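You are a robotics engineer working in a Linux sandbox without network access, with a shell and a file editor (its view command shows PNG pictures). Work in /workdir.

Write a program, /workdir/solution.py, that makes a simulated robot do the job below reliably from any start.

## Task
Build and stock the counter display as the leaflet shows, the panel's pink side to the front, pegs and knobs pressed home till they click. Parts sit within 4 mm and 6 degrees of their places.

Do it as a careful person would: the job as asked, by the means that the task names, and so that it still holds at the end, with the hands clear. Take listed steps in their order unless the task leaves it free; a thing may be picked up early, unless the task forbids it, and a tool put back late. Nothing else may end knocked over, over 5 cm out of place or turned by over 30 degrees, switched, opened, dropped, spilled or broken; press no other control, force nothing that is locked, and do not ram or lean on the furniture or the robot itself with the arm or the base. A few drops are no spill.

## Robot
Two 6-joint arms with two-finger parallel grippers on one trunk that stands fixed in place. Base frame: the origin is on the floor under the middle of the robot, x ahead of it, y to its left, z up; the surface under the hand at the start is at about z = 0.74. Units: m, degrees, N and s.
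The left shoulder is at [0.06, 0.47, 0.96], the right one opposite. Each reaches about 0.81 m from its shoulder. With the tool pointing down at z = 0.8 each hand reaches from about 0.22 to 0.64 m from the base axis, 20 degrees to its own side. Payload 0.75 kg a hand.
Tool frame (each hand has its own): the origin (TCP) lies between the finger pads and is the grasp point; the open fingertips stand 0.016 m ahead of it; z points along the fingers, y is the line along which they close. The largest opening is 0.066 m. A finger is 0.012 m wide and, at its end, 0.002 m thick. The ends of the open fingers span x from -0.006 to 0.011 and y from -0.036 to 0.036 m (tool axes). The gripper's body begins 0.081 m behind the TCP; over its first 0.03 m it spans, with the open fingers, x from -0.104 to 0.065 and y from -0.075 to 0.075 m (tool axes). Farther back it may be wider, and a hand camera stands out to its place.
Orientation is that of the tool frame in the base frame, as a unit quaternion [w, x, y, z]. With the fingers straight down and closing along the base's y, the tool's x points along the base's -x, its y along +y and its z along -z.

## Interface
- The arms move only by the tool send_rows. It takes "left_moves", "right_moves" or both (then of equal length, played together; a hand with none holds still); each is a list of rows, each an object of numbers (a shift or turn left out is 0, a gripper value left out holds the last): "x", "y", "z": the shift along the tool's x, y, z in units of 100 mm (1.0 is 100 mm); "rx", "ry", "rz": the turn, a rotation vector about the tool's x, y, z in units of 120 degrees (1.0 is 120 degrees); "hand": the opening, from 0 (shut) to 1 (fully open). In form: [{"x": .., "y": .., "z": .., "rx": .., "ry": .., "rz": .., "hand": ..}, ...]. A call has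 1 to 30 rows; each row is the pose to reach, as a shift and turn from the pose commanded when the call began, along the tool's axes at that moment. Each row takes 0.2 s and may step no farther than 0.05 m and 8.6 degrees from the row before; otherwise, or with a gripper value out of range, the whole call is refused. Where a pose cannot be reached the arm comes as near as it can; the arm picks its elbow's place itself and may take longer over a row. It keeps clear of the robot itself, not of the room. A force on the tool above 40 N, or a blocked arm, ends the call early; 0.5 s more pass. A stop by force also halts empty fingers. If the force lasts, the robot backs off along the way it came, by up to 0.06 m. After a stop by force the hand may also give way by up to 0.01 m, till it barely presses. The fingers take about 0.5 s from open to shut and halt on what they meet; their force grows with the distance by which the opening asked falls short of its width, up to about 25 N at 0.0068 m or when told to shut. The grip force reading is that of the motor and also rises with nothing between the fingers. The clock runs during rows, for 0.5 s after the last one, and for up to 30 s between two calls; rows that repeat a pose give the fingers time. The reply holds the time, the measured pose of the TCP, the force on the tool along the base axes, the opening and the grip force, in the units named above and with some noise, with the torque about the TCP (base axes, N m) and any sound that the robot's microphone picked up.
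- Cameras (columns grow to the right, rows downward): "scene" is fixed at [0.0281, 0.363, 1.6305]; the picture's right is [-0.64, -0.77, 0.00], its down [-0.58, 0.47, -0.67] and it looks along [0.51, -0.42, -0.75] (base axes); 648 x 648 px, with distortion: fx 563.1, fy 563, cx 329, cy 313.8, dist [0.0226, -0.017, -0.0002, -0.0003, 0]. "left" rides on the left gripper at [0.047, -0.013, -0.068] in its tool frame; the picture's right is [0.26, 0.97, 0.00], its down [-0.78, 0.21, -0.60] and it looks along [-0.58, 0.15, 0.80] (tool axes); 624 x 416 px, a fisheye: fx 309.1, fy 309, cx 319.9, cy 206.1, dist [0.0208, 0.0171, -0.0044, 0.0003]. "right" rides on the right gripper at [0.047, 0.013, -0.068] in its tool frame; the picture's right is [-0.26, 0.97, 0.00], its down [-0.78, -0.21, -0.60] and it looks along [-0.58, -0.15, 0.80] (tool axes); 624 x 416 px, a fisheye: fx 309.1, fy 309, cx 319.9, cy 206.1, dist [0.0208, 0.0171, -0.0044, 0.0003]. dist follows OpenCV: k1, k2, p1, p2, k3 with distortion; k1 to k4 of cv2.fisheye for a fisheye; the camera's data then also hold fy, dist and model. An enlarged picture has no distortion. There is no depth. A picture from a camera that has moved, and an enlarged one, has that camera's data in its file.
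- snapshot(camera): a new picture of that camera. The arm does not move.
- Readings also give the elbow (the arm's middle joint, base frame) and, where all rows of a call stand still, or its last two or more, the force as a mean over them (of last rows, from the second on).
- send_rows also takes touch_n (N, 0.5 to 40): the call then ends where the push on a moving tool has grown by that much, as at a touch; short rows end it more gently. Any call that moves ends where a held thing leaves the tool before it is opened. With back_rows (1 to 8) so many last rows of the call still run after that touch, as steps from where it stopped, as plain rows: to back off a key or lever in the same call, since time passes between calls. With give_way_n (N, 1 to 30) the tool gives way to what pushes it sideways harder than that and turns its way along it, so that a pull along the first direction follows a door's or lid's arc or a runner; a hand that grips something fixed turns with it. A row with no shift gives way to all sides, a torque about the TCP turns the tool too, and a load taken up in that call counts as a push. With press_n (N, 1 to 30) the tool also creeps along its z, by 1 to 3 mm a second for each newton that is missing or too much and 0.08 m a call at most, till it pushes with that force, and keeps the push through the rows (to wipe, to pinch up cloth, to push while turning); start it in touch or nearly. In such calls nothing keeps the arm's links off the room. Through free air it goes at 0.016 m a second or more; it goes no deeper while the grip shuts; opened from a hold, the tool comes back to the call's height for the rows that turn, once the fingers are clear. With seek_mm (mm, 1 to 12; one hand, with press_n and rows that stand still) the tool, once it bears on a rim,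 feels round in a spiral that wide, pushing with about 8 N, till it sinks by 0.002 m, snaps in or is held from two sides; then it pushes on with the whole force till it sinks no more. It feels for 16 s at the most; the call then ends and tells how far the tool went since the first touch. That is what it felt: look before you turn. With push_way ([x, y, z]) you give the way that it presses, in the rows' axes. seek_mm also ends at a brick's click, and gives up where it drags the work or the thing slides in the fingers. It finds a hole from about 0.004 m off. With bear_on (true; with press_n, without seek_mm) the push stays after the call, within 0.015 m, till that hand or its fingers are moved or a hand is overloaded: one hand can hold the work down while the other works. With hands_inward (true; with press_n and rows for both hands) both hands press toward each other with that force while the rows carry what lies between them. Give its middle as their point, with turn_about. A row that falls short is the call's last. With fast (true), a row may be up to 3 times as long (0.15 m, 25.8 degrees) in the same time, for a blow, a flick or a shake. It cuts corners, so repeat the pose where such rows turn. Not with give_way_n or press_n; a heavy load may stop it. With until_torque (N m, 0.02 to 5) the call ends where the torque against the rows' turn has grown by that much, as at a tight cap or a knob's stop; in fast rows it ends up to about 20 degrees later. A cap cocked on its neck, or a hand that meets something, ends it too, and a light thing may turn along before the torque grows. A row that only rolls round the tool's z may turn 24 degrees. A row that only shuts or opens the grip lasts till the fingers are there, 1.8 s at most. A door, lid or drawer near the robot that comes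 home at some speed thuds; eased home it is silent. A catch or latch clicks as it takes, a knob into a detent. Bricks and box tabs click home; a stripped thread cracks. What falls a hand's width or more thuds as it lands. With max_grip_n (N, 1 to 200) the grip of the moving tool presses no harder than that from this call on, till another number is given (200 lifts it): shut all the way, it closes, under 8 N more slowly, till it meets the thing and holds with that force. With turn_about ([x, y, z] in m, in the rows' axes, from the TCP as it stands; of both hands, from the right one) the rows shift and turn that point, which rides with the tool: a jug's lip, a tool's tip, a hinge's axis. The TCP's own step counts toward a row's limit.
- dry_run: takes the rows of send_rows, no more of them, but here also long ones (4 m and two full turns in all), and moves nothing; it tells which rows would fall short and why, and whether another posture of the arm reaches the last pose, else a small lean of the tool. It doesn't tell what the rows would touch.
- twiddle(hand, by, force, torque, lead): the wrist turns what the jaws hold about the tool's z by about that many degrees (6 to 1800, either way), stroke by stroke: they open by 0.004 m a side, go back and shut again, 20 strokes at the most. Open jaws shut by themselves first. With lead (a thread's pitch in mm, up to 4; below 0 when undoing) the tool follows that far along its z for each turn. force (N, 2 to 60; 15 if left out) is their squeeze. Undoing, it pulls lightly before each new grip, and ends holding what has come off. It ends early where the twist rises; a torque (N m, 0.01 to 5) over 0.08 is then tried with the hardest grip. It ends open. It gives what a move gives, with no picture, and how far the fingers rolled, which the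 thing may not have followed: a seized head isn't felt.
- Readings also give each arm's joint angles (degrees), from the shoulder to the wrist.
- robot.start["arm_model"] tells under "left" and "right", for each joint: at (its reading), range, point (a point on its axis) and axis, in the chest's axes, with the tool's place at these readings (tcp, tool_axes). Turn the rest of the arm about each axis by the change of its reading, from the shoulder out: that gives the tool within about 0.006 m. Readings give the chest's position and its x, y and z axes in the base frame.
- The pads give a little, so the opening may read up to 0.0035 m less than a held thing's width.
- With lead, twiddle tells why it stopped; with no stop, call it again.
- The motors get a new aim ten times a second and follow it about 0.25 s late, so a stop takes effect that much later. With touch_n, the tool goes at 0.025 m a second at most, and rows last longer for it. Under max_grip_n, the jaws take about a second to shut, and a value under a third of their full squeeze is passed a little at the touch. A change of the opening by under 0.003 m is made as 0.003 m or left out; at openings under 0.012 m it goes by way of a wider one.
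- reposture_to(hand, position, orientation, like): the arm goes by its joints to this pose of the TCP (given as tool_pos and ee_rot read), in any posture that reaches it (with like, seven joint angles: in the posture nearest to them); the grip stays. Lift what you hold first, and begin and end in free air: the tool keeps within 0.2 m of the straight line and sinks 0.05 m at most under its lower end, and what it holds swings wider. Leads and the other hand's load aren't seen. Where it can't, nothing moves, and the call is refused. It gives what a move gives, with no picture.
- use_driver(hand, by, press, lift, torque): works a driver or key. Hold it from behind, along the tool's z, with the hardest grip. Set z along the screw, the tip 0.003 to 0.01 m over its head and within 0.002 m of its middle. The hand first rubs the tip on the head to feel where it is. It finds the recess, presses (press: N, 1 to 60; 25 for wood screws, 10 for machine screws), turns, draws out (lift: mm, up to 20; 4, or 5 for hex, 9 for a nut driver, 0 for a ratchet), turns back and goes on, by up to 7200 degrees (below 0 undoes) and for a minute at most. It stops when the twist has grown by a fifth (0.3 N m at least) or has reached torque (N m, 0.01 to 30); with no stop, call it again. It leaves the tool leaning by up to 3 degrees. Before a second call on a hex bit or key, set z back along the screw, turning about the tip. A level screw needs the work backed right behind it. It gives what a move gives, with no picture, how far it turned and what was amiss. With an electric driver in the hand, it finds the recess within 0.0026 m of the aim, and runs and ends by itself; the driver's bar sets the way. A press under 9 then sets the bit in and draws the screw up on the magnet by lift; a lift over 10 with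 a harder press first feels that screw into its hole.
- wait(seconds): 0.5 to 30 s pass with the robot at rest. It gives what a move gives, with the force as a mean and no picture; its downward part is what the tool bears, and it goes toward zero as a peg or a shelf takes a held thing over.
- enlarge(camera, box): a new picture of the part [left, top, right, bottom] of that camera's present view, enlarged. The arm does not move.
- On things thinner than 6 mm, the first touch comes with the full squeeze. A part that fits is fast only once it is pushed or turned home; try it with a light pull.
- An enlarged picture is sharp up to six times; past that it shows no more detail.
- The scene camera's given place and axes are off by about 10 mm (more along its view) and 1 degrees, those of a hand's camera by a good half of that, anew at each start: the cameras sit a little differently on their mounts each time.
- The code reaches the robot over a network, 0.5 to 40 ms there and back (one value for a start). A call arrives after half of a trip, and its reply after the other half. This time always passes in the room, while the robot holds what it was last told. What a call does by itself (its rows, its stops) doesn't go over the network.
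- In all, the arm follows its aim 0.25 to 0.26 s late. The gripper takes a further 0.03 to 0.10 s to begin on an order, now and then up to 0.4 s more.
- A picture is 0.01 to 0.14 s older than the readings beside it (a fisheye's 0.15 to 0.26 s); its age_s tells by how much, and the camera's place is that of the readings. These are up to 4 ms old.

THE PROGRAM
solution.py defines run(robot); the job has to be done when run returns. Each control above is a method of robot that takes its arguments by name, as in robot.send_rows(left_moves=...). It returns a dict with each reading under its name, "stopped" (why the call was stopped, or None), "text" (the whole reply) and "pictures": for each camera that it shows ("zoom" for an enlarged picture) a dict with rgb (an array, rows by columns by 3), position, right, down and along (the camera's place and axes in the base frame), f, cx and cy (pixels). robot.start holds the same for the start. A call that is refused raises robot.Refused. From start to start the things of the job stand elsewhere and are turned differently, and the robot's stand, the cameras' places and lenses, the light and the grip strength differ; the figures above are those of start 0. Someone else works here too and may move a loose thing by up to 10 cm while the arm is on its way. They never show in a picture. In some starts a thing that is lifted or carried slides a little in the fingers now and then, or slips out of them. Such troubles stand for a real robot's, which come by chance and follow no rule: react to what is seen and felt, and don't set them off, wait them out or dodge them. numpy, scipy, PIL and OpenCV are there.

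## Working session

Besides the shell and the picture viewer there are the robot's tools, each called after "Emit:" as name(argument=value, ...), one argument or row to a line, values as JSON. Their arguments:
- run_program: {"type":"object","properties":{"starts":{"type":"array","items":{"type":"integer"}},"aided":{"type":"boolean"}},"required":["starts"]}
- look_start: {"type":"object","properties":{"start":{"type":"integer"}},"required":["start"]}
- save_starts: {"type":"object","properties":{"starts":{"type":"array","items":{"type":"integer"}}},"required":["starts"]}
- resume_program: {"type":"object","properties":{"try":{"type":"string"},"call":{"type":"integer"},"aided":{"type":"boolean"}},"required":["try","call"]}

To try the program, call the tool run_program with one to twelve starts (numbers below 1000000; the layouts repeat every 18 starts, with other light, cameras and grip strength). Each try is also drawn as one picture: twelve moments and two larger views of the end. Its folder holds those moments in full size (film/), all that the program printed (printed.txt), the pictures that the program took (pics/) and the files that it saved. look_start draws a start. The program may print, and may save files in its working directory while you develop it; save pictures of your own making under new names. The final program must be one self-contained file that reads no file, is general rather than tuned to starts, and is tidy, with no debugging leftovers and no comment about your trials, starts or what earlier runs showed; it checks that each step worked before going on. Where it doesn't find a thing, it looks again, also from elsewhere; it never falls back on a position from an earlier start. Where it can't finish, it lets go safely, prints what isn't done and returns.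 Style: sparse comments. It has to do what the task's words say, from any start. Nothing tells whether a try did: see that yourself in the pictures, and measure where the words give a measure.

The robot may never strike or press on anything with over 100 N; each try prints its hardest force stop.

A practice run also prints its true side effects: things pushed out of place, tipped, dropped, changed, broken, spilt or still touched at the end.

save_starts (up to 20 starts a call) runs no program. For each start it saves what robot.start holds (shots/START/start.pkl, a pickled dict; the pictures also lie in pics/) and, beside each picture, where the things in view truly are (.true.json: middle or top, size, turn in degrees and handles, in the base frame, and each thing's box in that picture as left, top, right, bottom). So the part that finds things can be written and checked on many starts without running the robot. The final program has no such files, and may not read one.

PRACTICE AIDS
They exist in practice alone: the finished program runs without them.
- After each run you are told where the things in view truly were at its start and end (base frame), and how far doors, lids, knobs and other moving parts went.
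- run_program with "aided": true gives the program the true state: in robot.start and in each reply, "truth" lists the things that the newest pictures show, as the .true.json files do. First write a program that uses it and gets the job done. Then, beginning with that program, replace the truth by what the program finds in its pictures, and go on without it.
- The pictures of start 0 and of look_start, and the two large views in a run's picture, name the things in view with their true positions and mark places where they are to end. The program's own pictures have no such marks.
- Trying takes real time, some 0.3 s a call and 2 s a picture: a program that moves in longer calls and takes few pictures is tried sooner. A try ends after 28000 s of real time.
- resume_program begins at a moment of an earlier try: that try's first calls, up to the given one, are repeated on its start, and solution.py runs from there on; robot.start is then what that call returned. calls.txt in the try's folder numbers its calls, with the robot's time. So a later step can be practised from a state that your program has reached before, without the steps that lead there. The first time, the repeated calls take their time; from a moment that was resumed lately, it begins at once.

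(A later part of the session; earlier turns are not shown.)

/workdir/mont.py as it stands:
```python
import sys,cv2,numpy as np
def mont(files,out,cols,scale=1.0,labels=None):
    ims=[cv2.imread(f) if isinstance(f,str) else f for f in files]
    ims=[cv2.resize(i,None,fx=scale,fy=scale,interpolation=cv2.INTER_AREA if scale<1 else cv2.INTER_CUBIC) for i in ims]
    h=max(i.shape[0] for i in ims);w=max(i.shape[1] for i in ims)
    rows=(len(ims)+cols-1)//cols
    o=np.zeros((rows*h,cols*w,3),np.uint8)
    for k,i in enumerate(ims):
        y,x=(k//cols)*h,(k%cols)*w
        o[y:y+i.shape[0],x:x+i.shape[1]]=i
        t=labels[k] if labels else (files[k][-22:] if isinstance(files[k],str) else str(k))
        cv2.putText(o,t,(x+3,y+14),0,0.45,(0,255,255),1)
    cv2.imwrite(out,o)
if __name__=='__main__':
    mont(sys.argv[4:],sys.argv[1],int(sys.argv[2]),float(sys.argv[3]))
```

```bash
cd /workdir; s(){ echo "=== $1"; ./lg $1 | grep -v "^#.*snapshot\|^#.*enlarge\|out of sight\|eased" | grep -m1 -B$3 -A$4 "$2" | cut -c1-${5:-130}; }; s 071_start67 "red card is not where" 9 0; s 071_start53 "green tub is not where" 7 0; s 071_start63 "base is not where" 9 0; s 071_start65 "black tub is not where" 7 0; s 071_start65 "fingers missed" 14 0;  s 071_start57 "header is not home" 12 0; grep -h "GRASP \(red card\|green tub\)" -A6 runs/071_start67/log.txt | grep "see" | head -5
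```

```text
=== 071_start67
#577 {'right': 28} [0.5852, -0.4858, 0.8717] F[-2.6, 0.0, -1.5] w0.0166 g0.0
   see 0578_118_r red card 0.46 77 [1.8 -8.6 0.1][4.3 1.1 -0.5]
   see 0578_118_r red card 0.42 70 [2.5 -6.4 -12.8][1.6 1.3 1.2]
   see 0578_118_r red card 0.45 75 [2.6 -6.4 -13.2][1.6 0.8 1.0]
#579 {'right': 6} [0.6126, -0.49, 0.8713] F[-21.1, 3.5, 1.1] w0.0166 g0.1
#580 {'right': 6} [0.6135, -0.4797, 0.8483] F[4.2, -1.2, 4.8] w0.0166 g0.0
   see 0581_119_r red card 0.22 37 [0.1 2.7 -0.8][-0.5 0.5 -0.1]
   see 0581_119_r red card 0.36 56 [2.7 1.8 -0.8][-2.8 -0.1 -0.5]
   see 0581_119_r red card 0.28 44 [1.8 1.7 -13.1][-0.7 -0.7 0.4]
the red card is not where it was
=== 071_start53
GRASP green tub left [0.0 0.0 -18.0] z [0.28 0.20 -0.94] x [0.76 0.55 0.34] 0.21
#1039 reposture_to {'hand': 'right'} [0.2888, 0.0044, 0.8431] F[-1.8, -6.0, -3.0] w0.0564 g0.0 
#1040 {'right': 26} [0.2715, -0.4561, 1.0703] F[0.5, -0.3, -1.2] w0.0564 g0.1 
#1041 {'left': 22} [0.3565, 0.2976, 0.8187] F[-2.2, 2.6, -1.6] w0.0561 g0.0 
   see 1042_234_l green tub 0.00 0 [-0.0 -0.0 0.0][-0.0 0.0 -0.0]
   see 1042_234_l green tub 0.00 0 [-0.1 -0.0 0.0][-0.0 0.0 -0.0]
   see 1042_234_l green tub 0.00 0 [-0.1 -0.0 0.0][-0.0 0.0 -0.0]
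the green tub is not where it was
=== 071_start63
#120 {'right': 8} [0.6325, -0.156, 0.8244] F[-6.5, -4.5, -0.7] w0.0284 g0.0
#121 {'right': 1} [0.633, -0.1567, 0.8251] F[-3.45, -3.05, -1.28] w0.0436 g0.1
   see 0122_013_r base 0.13 47 [3.1 2.4 -0.6][0.0 -0.0 0.5]
   see 0122_013_r base 0.23 75 [8.4 -6.4 2.6][-0.1 -0.1 0.6]
   see 0122_013_r base 0.19 47 [1.6 56.8 -2.1][0.1 0.2 -0.1]
#123 {'right': 6} [0.6458, -0.1549, 0.8037] F[-18.0, -12.6, 3.4] w0.0436 g0.1
   see 0124_014_r base 0.16 44 [0.7 1.3 -1.4][0.0 -0.0 0.4]
   see 0124_014_r base 0.18 44 [3.4 -8.3 -0.3][0.0 -0.1 -0.7]
   see 0124_014_r base 0.04 15 [6.0 -6.0 -32.7][0.0 0.0 0.5]
the base is not where it was
=== 071_start65
#56 {'right': 1} [0.2681, -0.3451, 0.7765] F[2.0, 0.39, 10.8] w0.0563 g0.0
#57 {'right': 8} [0.2669, -0.3446, 0.8222] F[-1.7, -1.4, -11.9] w0.0563 g0.1
GRASP black tub left [0.0 0.0 -18.0] z [0.00 0.00 -1.00] x [-0.31 -0.95 0.00] 0.79
#58 {'left': 18} [0.3635, 0.1323, 0.8254] F[-1.4, 2.9, -1.1] w0.056 g0.0
   see 0059_002_l black tub 0.00 0 [0.0 0.0 0.0][0.0 0.0 0.0]
   see 0059_002_l black tub 0.00 0 [0.0 0.0 0.0][0.0 0.0 0.0]
   see 0059_002_l black tub 0.00 0 [0.0 0.0 0.0][0.0 0.0 0.0]
the black tub is not where it was
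=== 071_start65
#375 {'right': 2} [0.4609, -0.3788, 0.7755] F[-1.0, -1.1, -5.5] w0.0244 g0.0
#376 {'right': 2} [0.4607, -0.3787, 0.7752] F[4.6, 0.7, 3.3] w0.0244 g0.1
#377 {'right': 2} [0.4569, -0.3804, 0.7727] F[6.5, 2.4, 3.5] w0.0244 g0.1
#378 {'right': 1} [0.4569, -0.3807, 0.7727] F[5.8, 0.3, 0.8] w0.0188 g33.1
  > grope 0.0188 [-0.     -0.     -0.0024]
#379 {'right': 1} [0.4571, -0.3806, 0.7727] F[5.04, 0.61, -0.29] w0.0238 g0.1
#380 {'right': 2} [0.4553, -0.3796, 0.7728] F[12.8, 1.6, -8.8] w0.0235 g0.1
#381 {'right': 2} [0.4529, -0.38, 0.7735] F[13.0, 2.2, -8.9] w0.0238 g0.1
#382 {'right': 2} [0.4536, -0.3799, 0.7743] F[-1.7, -0.4, -7.0] w0.0238 g0.2
#383 {'right': 2} [0.4557, -0.3802, 0.775] F[-6.2, -0.6, 3.5] w0.0238 g0.0
#384 {'right': 2} [0.4559, -0.3803, 0.7742] F[2.0, 0.2, 4.4] w0.0238 g0.0
#385 {'right': 1} [0.4559, -0.3808, 0.7741] F[4.3, 2.0, 2.3] w0.0188 g32.4
#386 {'right': 1} [0.4564, -0.3804, 0.7744] F[3.56, 1.8, 1.21] w0.0238 g0.1
#387 {'right': 8} [0.4468, -0.3779, 0.8171] F[12.7, 4.4, -7.3] w0.0238 g0.0
the fingers missed the peg
=== 071_start57
#741 {'left': 2} [0.3915, 0.039, 0.957] F[-2.9, 2.1, -2.2] w0.0038 g26.1 
#742 {'left': 1} [0.3916, 0.039, 0.9571] F[-3.22, 2.11, -2.83] w0.0199 g0.1 
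#743 {'left': 8} [0.3914, 0.0675, 0.992] F[10.8, -10.3, -3.0] w0.0199 g0.0 
   see 0744_149_r post 0.89 130 [-0.5 -1.2 -0.7][0.1 -0.0 -0.1]
   see 0744_149_r post 0.87 163 [-0.8 1.8 -1.6][-0.3 -0.1 0.0]
   see 0744_149_r header 0.98 213 [0.0 -0.2 -3.1][0.0 0.1 -0.0]
  > left header 0.98 213 [0.0 0.2 -3.1][0.0 0.1 0.0]
   see 0745_150_l post 0.78 126 [1.3 -4.7 0.6][0.9 0.4 0.4]
   see 0745_150_l post 0.92 22 [0.1 1.3 -0.1][0.3 -0.1 -0.2]
   see 0745_150_l base 0.94 168 [-0.0 1.0 0.5][-0.1 -0.1 -0.2]
   see 0745_150_l header 0.82 211 [0.1 -3.4 4.2][-0.0 -0.1 -0.3]
  > left header 0.82 212 [-0.4 -1.5 3.8][-0.3 -0.1 -0.5]
the header is not home
   see 0051_001_r green tub 0.92 175 [0.2 0.2 -0.0][-0.0 0.0 0.0]
   see 0132_018_l knob 0.92 47 [-4.6 1.4 5.2][-0.5 0.0 -0.1]
   see 0578_118_r red card 0.46 77 [1.8 -8.6 0.1][4.3 1.1 -0.5]
   see 0592_120_r red card 0.59 100 [2.2 -5.5 0.1][3.4 0.8 0.4]
   see 0592_120_r red card 0.49 80 [3.1 -5.0 -9.7][0.5 -1.5 2.1]
```

```bash
cd /workdir; python3 mont.py v/a.png 2 1.0 runs/071_start67/ov/0578_118_r.jpg runs/071_start67/ov/0592_120_r.jpg runs/071_start57/ov/0744_149_r.jpg runs/071_start57/ov/0745_150_l.jpg; cat src/02_parts.py | sed -n 1,119p
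```

```text
# ---------------------------------------------------------------- the parts (mm)

BASE_HEIGHT, SOCKET_U, SOCKET_V = 34.0, 142.0, 48.0
WELLS, WELL_V, WELL_DEPTH = (-75.0, 0.0, 75.0), -40.0, 12.0
POST_HEIGHT, TENON_X, TENON_LENGTH = 185.0, 4.0, 26.0
PANEL_HEIGHT, HEADER_HEIGHT = 132.0, 50.0
HOLES, HOLE_DROP = (-93.0, -31.0, 31.0, 93.0), 18.0
CARD_HOLE, CARD_OUT, CARD_SAG = 13.0, 25.0, 2.5
STUB, PEG_LENGTH, TUB_HEIGHT = 7.5, 53.0, 42.0
KNOB_FLAT, DOWEL = 11.5, 10.0


def base_shape():
    """x runs along the base, y to its rear; the origin is the middle of its top."""
    shape = Shape("white", 2.0).box((-165, 165), (-75, 75), (-BASE_HEIGHT, 0))
    for u in (-SOCKET_U, SOCKET_U):
        for a, b in ((X, Y), (Y, -X), (-X, -Y), (-Y, X)):
            middle = np.array([u, SOCKET_V, 0]) + 8.2 * a
            shape.edge(middle - 8.0 * b, middle + 8.0 * b, Z, -a)
    for u in WELLS:
        shape.hole((u, WELL_V, 0), Z, 22.2)
    return shape


def post_shape():
    """x is the way the groove opens; the origin is the foot of the dowel."""
    foot = -POST_HEIGHT
    shape = Shape("wood", 1.5).box((-8, 8), (-11, 11), (foot, 0))
    for s in (-1, 1):
        shape.block([(x, s * y, z) for x in (8, 15.9) for y, z in ((11, 0), (4.6, 0), (3, -3.7), (3, foot), (11, foot))])
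    shape.block([(TENON_X + a * half, b * half, foot - drop) for a, b in grid((-1, 1), (-1, 1))
                 for half, drop in ((8, 0), (8, TENON_LENGTH - 3), (6.5, TENON_LENGTH))])
    return shape.joined().lathe((2.8, 0), (2.8, 8), (1.55, 10), sharp=(2,), joints=(0,))


def panel_shape():
    """x runs along the panel, y to its rear; the origin is the middle of its top edge."""
    shape = Shape("pink", 1.5).box((-136.5, 136.5), (-2.5, 2.5), (-PANEL_HEIGHT, 0))
    for u in HOLES:
        shape.hole((u, -2.5, -HOLE_DROP), -Y, 4.2).hole((u, 2.5, -HOLE_DROP), Y, 4.2)
    return shape


def header_shape():
    return Shape("white", 2.0).box((-136.5, 136.5), (-2.5, 2.5), (-HEADER_HEIGHT, 0))


def peg_shape():
    """z runs towards the stub; the origin is the face of the collar that meets the panel."""
    shape = Shape("steel", 0.7, 0.17).lathe((9.5, -3), (9.5, 0), sharp=(0, 1))
    shape.lathe((5, -43), (5, -3), joints=(0, 1)).lathe((3.7, 0), (3.7, 5.7), (2.7, STUB), joints=(0,))
    return shape.lathe((2.6, -52.3), (6, -47.5), (6, -45.4), (5, -43), sharp=(0,), joints=(3,))


def card_shape(colour):
    """y runs to the card's back; the origin is the middle of its hole."""
    shape = Shape(colour, 1.0).box((-24, 24), (-1, 1), (CARD_HOLE - 82, CARD_HOLE))
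    shape.box((-29, 29), (-5.3, 5.3), (CARD_HOLE - 72, CARD_HOLE - 42), edges=False).joined()
    return shape.hole((0, -1, 0), -Y, 7.5).hole((0, 1, 0), Y, 7.5)


def knob_shape():
    """The origin is its middle, and the hole opens towards -z."""
    profile = np.array([(11.1, 0), (14, 4), (13.4, 15.6), (8, 21.7), (0, 25)]) - (0, KNOB_FLAT)
    return Shape("pink", 0.8, 0.22).lathe(*profile).hole((0, 0, 0.6 - KNOB_FLAT), -Z, 3.8)


def ball_shape():
    """Stands in for a knob while it isn't known which way up that lies."""
    angles = np.linspace(0, np.pi, 11)
    return Shape("pink", 1.5, 0.8).lathe(*(13.2 * np.column_stack([np.sin(angles), -np.cos(angles)])).round(3))


def tub_shape(colour):
    """The origin is the middle of the lid's top."""
    shape = Shape(colour, 1.0).lathe((21, -9), (21, 0), sharp=(0, 1))
    shape.solids.append(Solid([(z * Z + 20 * s) * MM for z in (-42, -9) for s in ring_of(Z, 12)]))
    return shape


def rack_shape(half_length, half_width, height):
    """A block that is screwed down by a tab at each end."""
    shape = Shape("wood").box((-half_length, half_length), (-half_width, half_width), (0, height), False)
    return shape.box((-half_length - 24, half_length + 24), (-11, 11), (0, 6), False)


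def fingers_shape(width):
    """The fingers' outline as the hand's own camera sees it, in the tool frame."""
    shape = Shape("finger", 0.8)
    corners = np.array([(13.5, 12.0, -8), (8.7, 1.5, 16), (8.7, 0, 16), (-1.1, -0.15, 15.65), (-11.8, 2.8, -14)])
    front, back, inner, outer = (1, 0, 0.35), (-1, 0, 0.33), (0, -1, -0.08), (0, 1, 0.3)
    for side in (-1, 1):
        flip = np.array([1, side, 1])
        line = (corners + Y * width / MM / 2) * flip
        for i, (first, second) in enumerate(((front, outer), (front, Z), (inner, Z), (inner, back))):
            shape.edge(line[i], line[i + 1], flip * first, flip * second)
    return shape


def finger_beads():
    """Spheres that fill one finger, whose tip's inner face lies at y = 0."""
    beads = []
    for z in (15, 12, 8.5, 4, -1.5, -8, -16, -26, -38, -50, -64):
        left, right = np.interp(z, (-64, -52, -14, 16), (-22, -29, -11.8, -1.1)), np.interp(z, (-64, -52, -35, 16), (22, 33, 21, 8.7))
        inner, outer = 0.094 * (16 - z), np.interp(z, (-64, -40, -8, 16), (28, 24, 12, 1.5))
        radius = (outer - inner) / 2
        count = int((right - left) / max(1.6 * radius, 3.5)) + 1
        beads += [(x, inner + radius, z, radius) for x in np.linspace(left + radius, right - radius, count)]
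    return np.array(beads) * MM


def palm_beads(side):
    """Spheres that fill the gripper's body, both cameras and the wrist."""
    beads = [(x, y, -84, 15) for x in (-8, 5) for y in np.linspace(-64, 64, 9)]
    beads += [(x, 0, -110, 27) for x in (-18, 0)] + [(-52, 0, -122, 17), (26, 0, -94, 14)]
    beads += [(x, y, z, 15) for x, z in ((-72, -123), (-78, -108), (-93, -115), (-94, -105)) for y in (-10, 10)]
    beads += [(55, -15 * side, -77, 13), (38, -10 * side, -84, 9), (0, 0, -150, 40), (0, 0, -195, 36)]
    return np.array(beads) * MM
```

View /workdir/v/a.png

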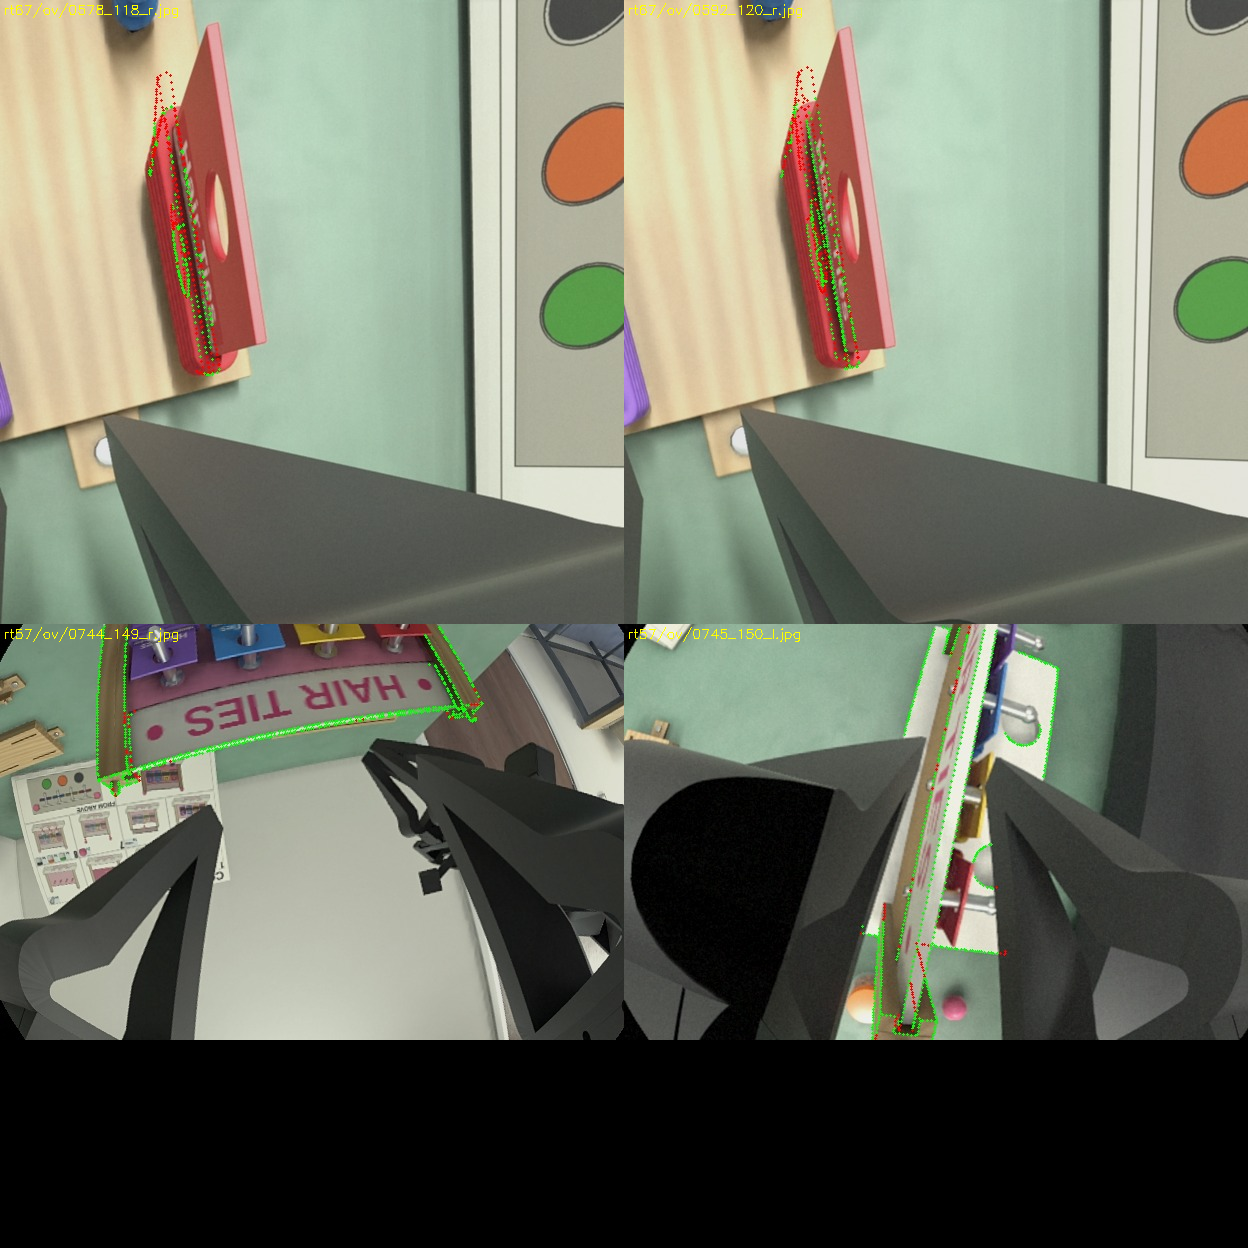

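```bash
cd /workdir; ./lg 071_start65 | awk '$0 ~ "^STEP"{f=($0 ~ "STEP peg2")} f' | grep "see\|GRASP\|> at\|grope" | head -14 | cut -c1-120; python3 mont.py v/a.png 3 0.66 $(./lg 071_start65 | awk '$0 ~ "^STEP"{f=($0 ~ "STEP peg2")} f' | grep "see" | awk '{print $2}' | uniq | head -3 | sed 's|^|runs/071_start65/ov/|; s|$|.jpg|')
```

```text
GRASP peg right [0.0 -3.0 -22.9] z [0.00 -0.98 0.17] x [0.00 0.17 0.98] -0.24
   see 0352_074_r peg 0.81 220 [1.7 0.8 -2.6][-0.5 -0.0 0.0]
   see 0354_075_r peg 0.82 225 [0.1 0.0 0.0][0.3 0.2 -0.0]
  > at peg [-0.5 0.1 -0.5][-0.1 0.1 0.3] [-13 25 116 1 28 156]
  > grope 0.0185 [0.     0.     0.0012]
  > grope 0.0185 [-0.     -0.     -0.0012]
  > grope 0.0185 [0.     0.     0.0024]
  > grope 0.0188 [-0.     -0.     -0.0024]
GRASP peg right [0.0 -3.0 -22.9] z [0.00 -0.98 0.17] x [0.00 0.17 0.98] -0.14
   see 0390_076_r peg 0.80 219 [-0.2 -0.3 -0.2][0.1 -0.1 -0.0]
   see 0392_077_r peg 0.82 222 [0.1 -0.1 0.3][-0.4 0.1 -0.0]
  > at peg [0.1 -0.5 0.3][-0.1 0.2 0.1] [-13 26 116 2 28 155]
  > grope 0.0185 [0.     0.     0.0012]
   see 0409_078_l base 0.99 157 [1.0 1.6 -0.5][0.0 -0.1 0.3]
```

View /workdir/v/a.png

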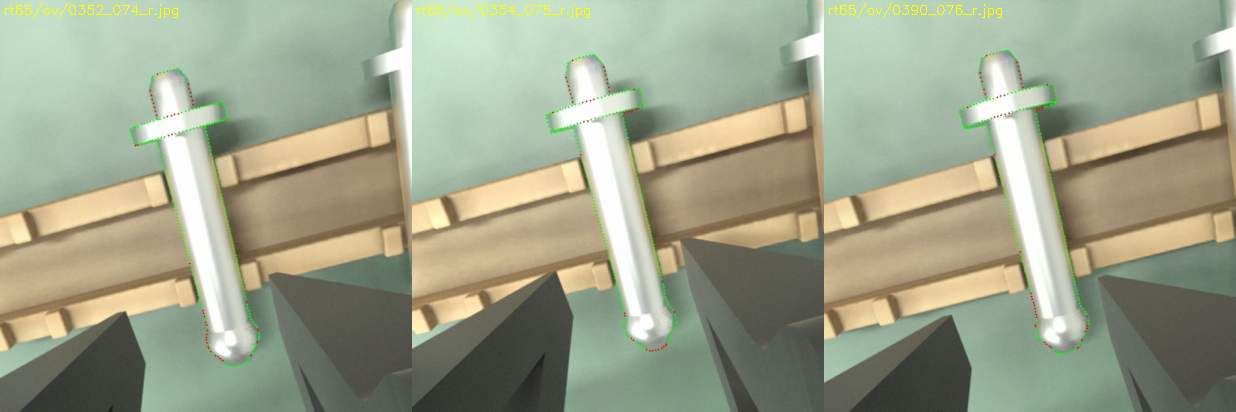

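```bash
cd /workdir && cp -r src src_071 && wc -l src/*.py && cat src/11_mating.py
```

```text
   288 src/01_math.py
   119 src/02_parts.py
   228 src/03_vision.py
    95 src/04_belief.py
   161 src/05_arm.py
   282 src/06_motion.py
   228 src/07_looking.py
   300 src/08_finding.py
   182 src/09_handling.py
   266 src/10_base.py
   287 src/11_mating.py
   390 src/12_build.py
  2826 total

# ---------------------------------------------------------------- putting one part into another

class Fit:
    """How a part goes home, in mm: its pose there and the way in, both in the first host's frame; the travel
    from the first touch to home, and how much of it shows that the part has entered; the part's leading points."""

    def __init__(self, part, hosts, seat, way, depth, bite, *points, rolls=(0,), spare=0.0, sway=0.0,
                 capture=0.004):
        self.part, self.hosts, self.way = part, hosts, way
        self.seat = pose(seat[:3, 3] * MM, seat[:3, :3])
        self.depth, self.bite, self.points = depth * MM, bite * MM, np.array(points) * MM
        self.rolls = pose(rotation=spin(2, np.array(rolls) * DEG))  # the turns about its own axis that make no odds
        self.spare = spare  # how far short of home it may be let go, to slide the rest by itself
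        self.sway = sway  # how far the first host may rock back when it is touched
        self.capture = capture  # how far aside the part may be and still go in

    def frame(self):
        return self.hosts[0].pose

    @property
    def forward(self):
        return self.frame()[:3, :3] @ self.way

    @property
    def home(self):
        return self.frame() @ self.seat

    def place(self, gap):
        """The part's pose in the room, `gap` short of the first touch."""
        return shifted(self.home, -(self.depth + gap) * self.forward)

    def tool(self, gap):
        return self.place(gap) @ inv(self.part.local)

    def span(self, gap):
        """The poses at which the part may be let go, and the shift from there to `gap` short of the first touch."""
        return self.place(self.spare - self.depth) @ self.rolls, (self.spare - self.depth - gap) * self.forward

    def mouths(self):
        return apply(self.place(0), self.points)

    def gaps(self):
        return (self.mouths() - apply(self.part.pose, self.points)) @ self.forward

    def aside(self):
        return apply(self.part.pose, self.points) - self.mouths() + np.outer(self.gaps(), self.forward)

    def short(self):
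        """How far the part still is from home."""
        return self.gaps().max() + self.depth

    def rock(self, base):
        """Allows for the hosts having been rocked about their feet."""
        self.hosts[0].loosen(variances(0, self.sway * np.array([250, 25, 80])), base.pose @ pose(SOCKET_V * MM * Y))

    def engaged(self):
        return self.gaps().min() < 0 and self.short() > -0.03 and norm(self.aside()).max() < 0.008


class Grooves(Fit):
    """A fit between two posts, in the axes of the base, from the middle between the posts' tops."""

    def frame(self):
        first, second, base = (host.pose for host in self.hosts)
        along = second[:3, 3] - first[:3, 3]
        return frame((first + second)[:3, 3] / 2, base[:3, 2], np.cross(base[:3, 2], along))

    def rock(self, base):
        for post in self.hosts[:2]:
            post.loosen(variances(0, 0.2), post.pose @ pose(-POST_HEIGHT * MM * Z))


class Hook(Fit):
    """A fit on a peg, from the peg's collar and in the panel's axes as the peg slants them."""

    def frame(self):
        panel, peg = (host.pose for host in self.hosts)
        return pose(peg[:3, 3], alignment(panel[:3, 1], peg[:3, 2]) @ panel[:3, :3])


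class Fitter(Dragger):
    """Guides a held part home under the eyes of both hands."""

    def holder(self, part):
        return next((arm for arm in self.arms if arm.load is part), None)

    def fetch(self, fit, grasps, bonus, opening, thickness, lift, gap, doubt, radius=None, gropes=()):
        """Takes a part up in a way that suits its place, unless it is in a hand already."""
        part, arm = fit.part, self.holder(fit.part)
        if not arm:
            lift = (fit.gaps().min() - gap) * fit.forward if fit.engaged() else lift * Z
            arm, grasp, _ = self.choose_with_room(part, grasps, bonus, opening, lift, *fit.span(gap))
            self.approach(arm, part, grasp, opening, doubt, radius)
            self.clasp(arm, part, grasp, thickness, gropes=gropes)
            self.lift(arm, lift)
        return arm

    def shake(self, arm, shift, twist):
        """Allows for the load having moved in the fingers."""
        self.check_hold(arm)
        arm.load.loosen(variances(np.array([1, 0.3, 1]) * shift, np.array([0.6, 1, 0.4]) * twist), arm.tool.pose @ pose(TIP))

    def find_in_hand(self, arm, shots):
        """Measures how the load sits in the fingers, in which it may have slid or swung. Returns the share
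        and the number of the edge points that bear this out."""
        part, tool, before = arm.load, arm.tool.pose, self.belief.save()
        down = -Z + tool[2, 1] * tool[:3, 1]
        best, state = (0.0, 0.0), before
        for slid, shift, twist in [(0, 1.5, 2), (0, 4, 10)] + [(slid, 5, 6) for slid in (10, -10, 20, 30, 40, 50)]:
            part.local = inv(tool) @ shifted(part.pose, slid * MM * down)
            if part.shape.distance(apply(inv(part.local), TIP[None] - 0.008 * Z))[0] < 0.012:
                self.shake(arm, shift, twist)
                good, share = self.review(part, shots, 0.45)
                if share > 0.5 and good * share > 1.04 * best[0] * best[1]:
                    best, state = (share, good), self.belief.save()
            self.belief.restore(before)
        self.belief.restore(state)
        return best

    def track(self, arm, shot):
        """Studies the load, and tries whether it has slid where it fits badly."""
        before = self.belief.save()
        found, after = self.study(shot, arm.load, 0.45), self.belief.save()
        if found and found[0] < 0.6:
            self.belief.restore(before)
            better = self.find_in_hand(arm, [shot])
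            print("  > tracked", fmt(found, 2), fmt(better, 2))
            if better[0] > found[0] + 0.2 and better[1] > max(1.3 * found[1], 60):
                return better
            self.belief.restore(after)
        return found

    def regard(self, arm, fit):
        """Finds the hosts and the load again in whole pictures. Returns whether the load was seen."""
        shot = self.shoot(self.other(arm).camera)
        share, count = self.spot(shot, self.base, (level(3, 1), level(20, 6), level(10, 3))) or (1, 0)
        if share < 0.55 and count >= 100 * share:
            raise Lost(self.base)
        fit.rock(self.base)
        for host in fit.hosts:
            if host is not self.base:
                self.study(shot, host)
        seen = self.find_in_hand(arm, [shot, self.shoot(arm.camera)])[0] > 0
        self.report(fit, "regarded")
        return seen

    def present(self, arm, fit, gap, rate, near=0.12, far=0.22, bonus=0.0):
        """Holds the load before its place, and brings the other hand's camera to where it sees both."""
        other = self.other(arm)
        fit.seat[:3, :3] = (inv(fit.frame()) @ self.best_target(arm, *fit.span(gap), bonus))[:3, :3]
        self.make_way(arm, fit.tool(gap))
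        self.travel(arm, fit.tool(gap))
        self.check_hold(arm)
        arm.way_out = fit.tool(gap)
        end = fit.tool(fit.spare - fit.depth)
        ahead = arm.solve(np.array([fit.tool(0), end, backed(end, STAND_OFF)]))[0]
        points = np.vstack([fit.mouths(), apply(fit.part.pose, fit.points)])
        for _ in range(2):
            self.travel(other, self.vantage(other, points, rate, near, far, ahead=ahead), hand=OPENING)
            if self.regard(arm, fit):
                return
            rate = functools.partial(lambda old, ways: old(ways) + RNG.normal(size=len(ways)), rate)
        raise Trouble(f"the {fit.part.name} is not to be seen in the hand")

    def compare(self, arm, fit, radius=0.03, both=False):
        """Measures the load against its hosts in enlarged pictures of its leading points."""
        cameras = [self.other(arm).camera] + [arm.camera] * both
        fit.rock(self.base)
        for camera, point in itertools.product(cameras, fit.points):
            gap = np.clip(fit.gaps().mean(), 0, 0.04)
            shot = self.shoot(camera, apply(fit.place(gap / 2), point), radius + gap / 2)
            seen = [self.study(shot, host, 0.45) for host in fit.hosts] + [self.track(arm, shot)]
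            if camera is cameras[0] and any(found and found[0] < 0.3 for found in seen):
                if not self.regard(arm, fit):
                    raise Trouble(f"the {fit.part.name} is not to be seen in the hand")
                break
        self.report(fit, "seen")

    def report(self, fit, words):
        print("  >", words, fit.part.name, "aside", fmt(fit.aside() / MM), "gaps", fmt(fit.gaps() / MM), "sd", fmt(np.sqrt(np.diag(fit.part.doubt(fit.hosts[0], fit.points[0]))) / MM, 2), "tilt", fmt(offset(fit.place(0), fit.part.pose)[3:] / DEG))

    def enter(self, arm, fit, tolerance, both):
        """Leads the load into the mouth of its place, and tries again where it lands on the rim."""
        for attempt in range(7):
            if fit.gaps().min() < 0.008:
                self.line(arm, shifted(arm.tool.pose, (fit.gaps().min() - 0.012) * fit.forward), 0.008)
            elif fit.gaps().min() > 0.016:
                self.line(arm, fit.tool(0.013), 0.008)
            self.ease(arm, fit.tool(0.006 + fit.sway * (attempt > 0)))
            self.shake(arm, 0.2, 0.3)
            self.compare(arm, fit, both=both)
            if norm(fit.aside()).max() > 0.008 or fit.gaps().min() < 0.001:
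                continue
            for gap in (0.0035, 0.002, 0.003, 0.002):
                self.ease(arm, fit.tool(gap))
                self.report(fit, "eased")
                if norm(fit.aside()).max() < tolerance:
                    break
            self.ease(arm, fit.tool(-min(fit.bite + 0.003 + fit.sway, fit.depth)), 0.0015, learn=0)
            self.report(fit, "pecked")
            self.shake(arm, 0.7, 0.7)
            self.compare(arm, fit)
            if fit.gaps().max() < -fit.bite and norm(fit.aside()).max() < fit.capture:
                return
        raise Trouble(f"the {fit.part.name} does not go in")

    def drive(self, arm, fit, forces, close=1.0 * MM):
        """Slides an entered load home, and pushes harder each time that it stays short."""
        while fit.short() > fit.spare + 0.03:
            before = fit.short()
            self.line(arm, fit.tool(max(before - 0.045, fit.spare + 0.02) - fit.depth), 0.006)
            self.shake(arm, 0.7, 0.7)
            self.compare(arm, fit, 0.06)
            if fit.short() > before - 0.005:
                break
        spares = np.arange(0, fit.spare + 1e-6, 0.002)
        joints = arm.solve(np.array([fit.tool(spare - fit.depth) for spare in spares]))[0]
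        spare = spares[np.argmax(np.r_[self.clearance(arm, joints[:-1], 0.02, alone=True) > 0.005, True])] if fit.spare else 0
        for force in forces:
            self.ease(arm, fit.tool(spare - fit.depth - 0.001), 0.003, force * fit.forward, 0)
            self.report(fit, "pushed")
            self.shake(arm, 0.7, 0.7)
            self.compare(arm, fit, 0.05)
            if fit.short() < spare + close:
                return
        raise Trouble(f"the {fit.part.name} does not go home")

    def lean(self, arm, q, force, sliding=False):
        """Pushes with a force from the given joints; sliding, also with what their friction takes of it."""
        way = np.sign(np.linalg.solve(arm.jacobian(q), np.r_[force, 0, 0, 0]))
        return self.send(arm, [arm.rest(q) + sliding * way * arm.play(q) + arm.give(q, force)] * (1 + sliding))

    def clicked(self):
        return any(sound in self.heard for sound in ("snap", "click"))

    def press(self, arm, fit, most, brace=None):
        """Pushes an entered load harder and harder till it clicks; another hand may hold against it."""
        self.heard, start, gone, given = "", shifted(arm.tool.pose, -fit.aside().mean(0)), 0.0, 0.0
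        anchor, push, hold = brace and brace.joints, 2.0, 2.0
        while push <= most and gone < fit.depth + 0.012 and abs(given) < 0.008:
            done = self.lean(arm, arm.solve(shifted(start, (gone + 0.001) * fit.forward))[0], push * fit.forward, True)
            gone = (arm.tool.pose - start)[:3, 3] @ fit.forward
            if brace:
                given = (brace.tool.pose - brace.tool_at(anchor))[:3, 3] @ fit.forward
            print("  > press", push, hold, fmt((arm.tool.pose - start)[:3, 3] / MM), brace and fmt((brace.tool.pose - brace.tool_at(anchor))[:3, 3] / MM), fmt(arm.wrench[:3], 0), brace and fmt(brace.wrench[:3], 0), fmt((arm.flange(arm.rest(arm.joints) - arm.give(arm.joints, arm.wrench)) - arm.command)[:3, 3] / MM))
            push += 2.5 if given < 0.002 else 0.5
            hold += 2.5 if given > -0.002 else 0.5
            if self.clicked() or not done or brace and not self.lean(brace, anchor, -hold * fit.forward):
                break
        hands = [(arm, arm.joints)] + [(brace, anchor)] * bool(brace)
        ramps = [np.linspace(hand.refine(hand.joints, hand.command), hand.rest(q), int(push / 5) + 2) for hand, q in hands]
        for commands in list(zip(*ramps))[1:]:
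            for (hand, _), command in zip(hands, commands):
                self.send(hand, [command])
        return self.clicked()

    def check_seat(self, fit, doubt, arms, leeway):
        """Looks whether a part is at its place, from more sides if need be, and notes it there."""
        part, released, astray = fit.part, fit.part.pose, 0
        along = pose(fit.home[:3, 3], alignment(Z, fit.forward))
        doubts = [variances(np.array([0.3, 0.3, 2]), 0.3), variances(np.array([1.5, 1.5, 3]), 2),
                  variances(np.array([1.5, 1.5, 5 + fit.spare / MM]), 3)]
        for arm in itertools.chain(arms, self.views_round(arms[0], fit.home[:3, 3], 0.7, 0.16, 0.3, [part])):
            part.put(fit.home, doubt, self.base if self.base in fit.hosts else fit.hosts[0])
            shot = self.shoot(arm.camera, part.position, max(0.045, 1.3 * part.shape.radius()))
            for host in fit.hosts:
                self.study(shot, host)
            share, count = self.spot(shot, part, doubts, along) or (0, 0)
            seen = share >= 0.55 and count > 25
            print("  > left", part.name, round(share, 2), round(count), twist(offset(fit.home, part.pose)))
            if seen and abs(fit.short()) < leeway:
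                part.put(part.pose if part in self.pegs else fit.home, doubt, part.parent)
                return
            astray += seen
            if astray == 2:
                part.attach(None)
                raise Trouble(f"the {part.name} is not home")
        part.put(released, doubt)
        raise Lost(part)

    def leave(self, arm, fit, doubt, opening=None, eyes=None, leeway=2.5 * MM):
        """Lets go of a part at its place, and checks that it stays there."""
        arm.way_out = None
        self.relax(arm)
        self.release(arm, opening=opening)
        self.check_seat(fit, doubt, eyes or [self.other(arm), arm], leeway)
```

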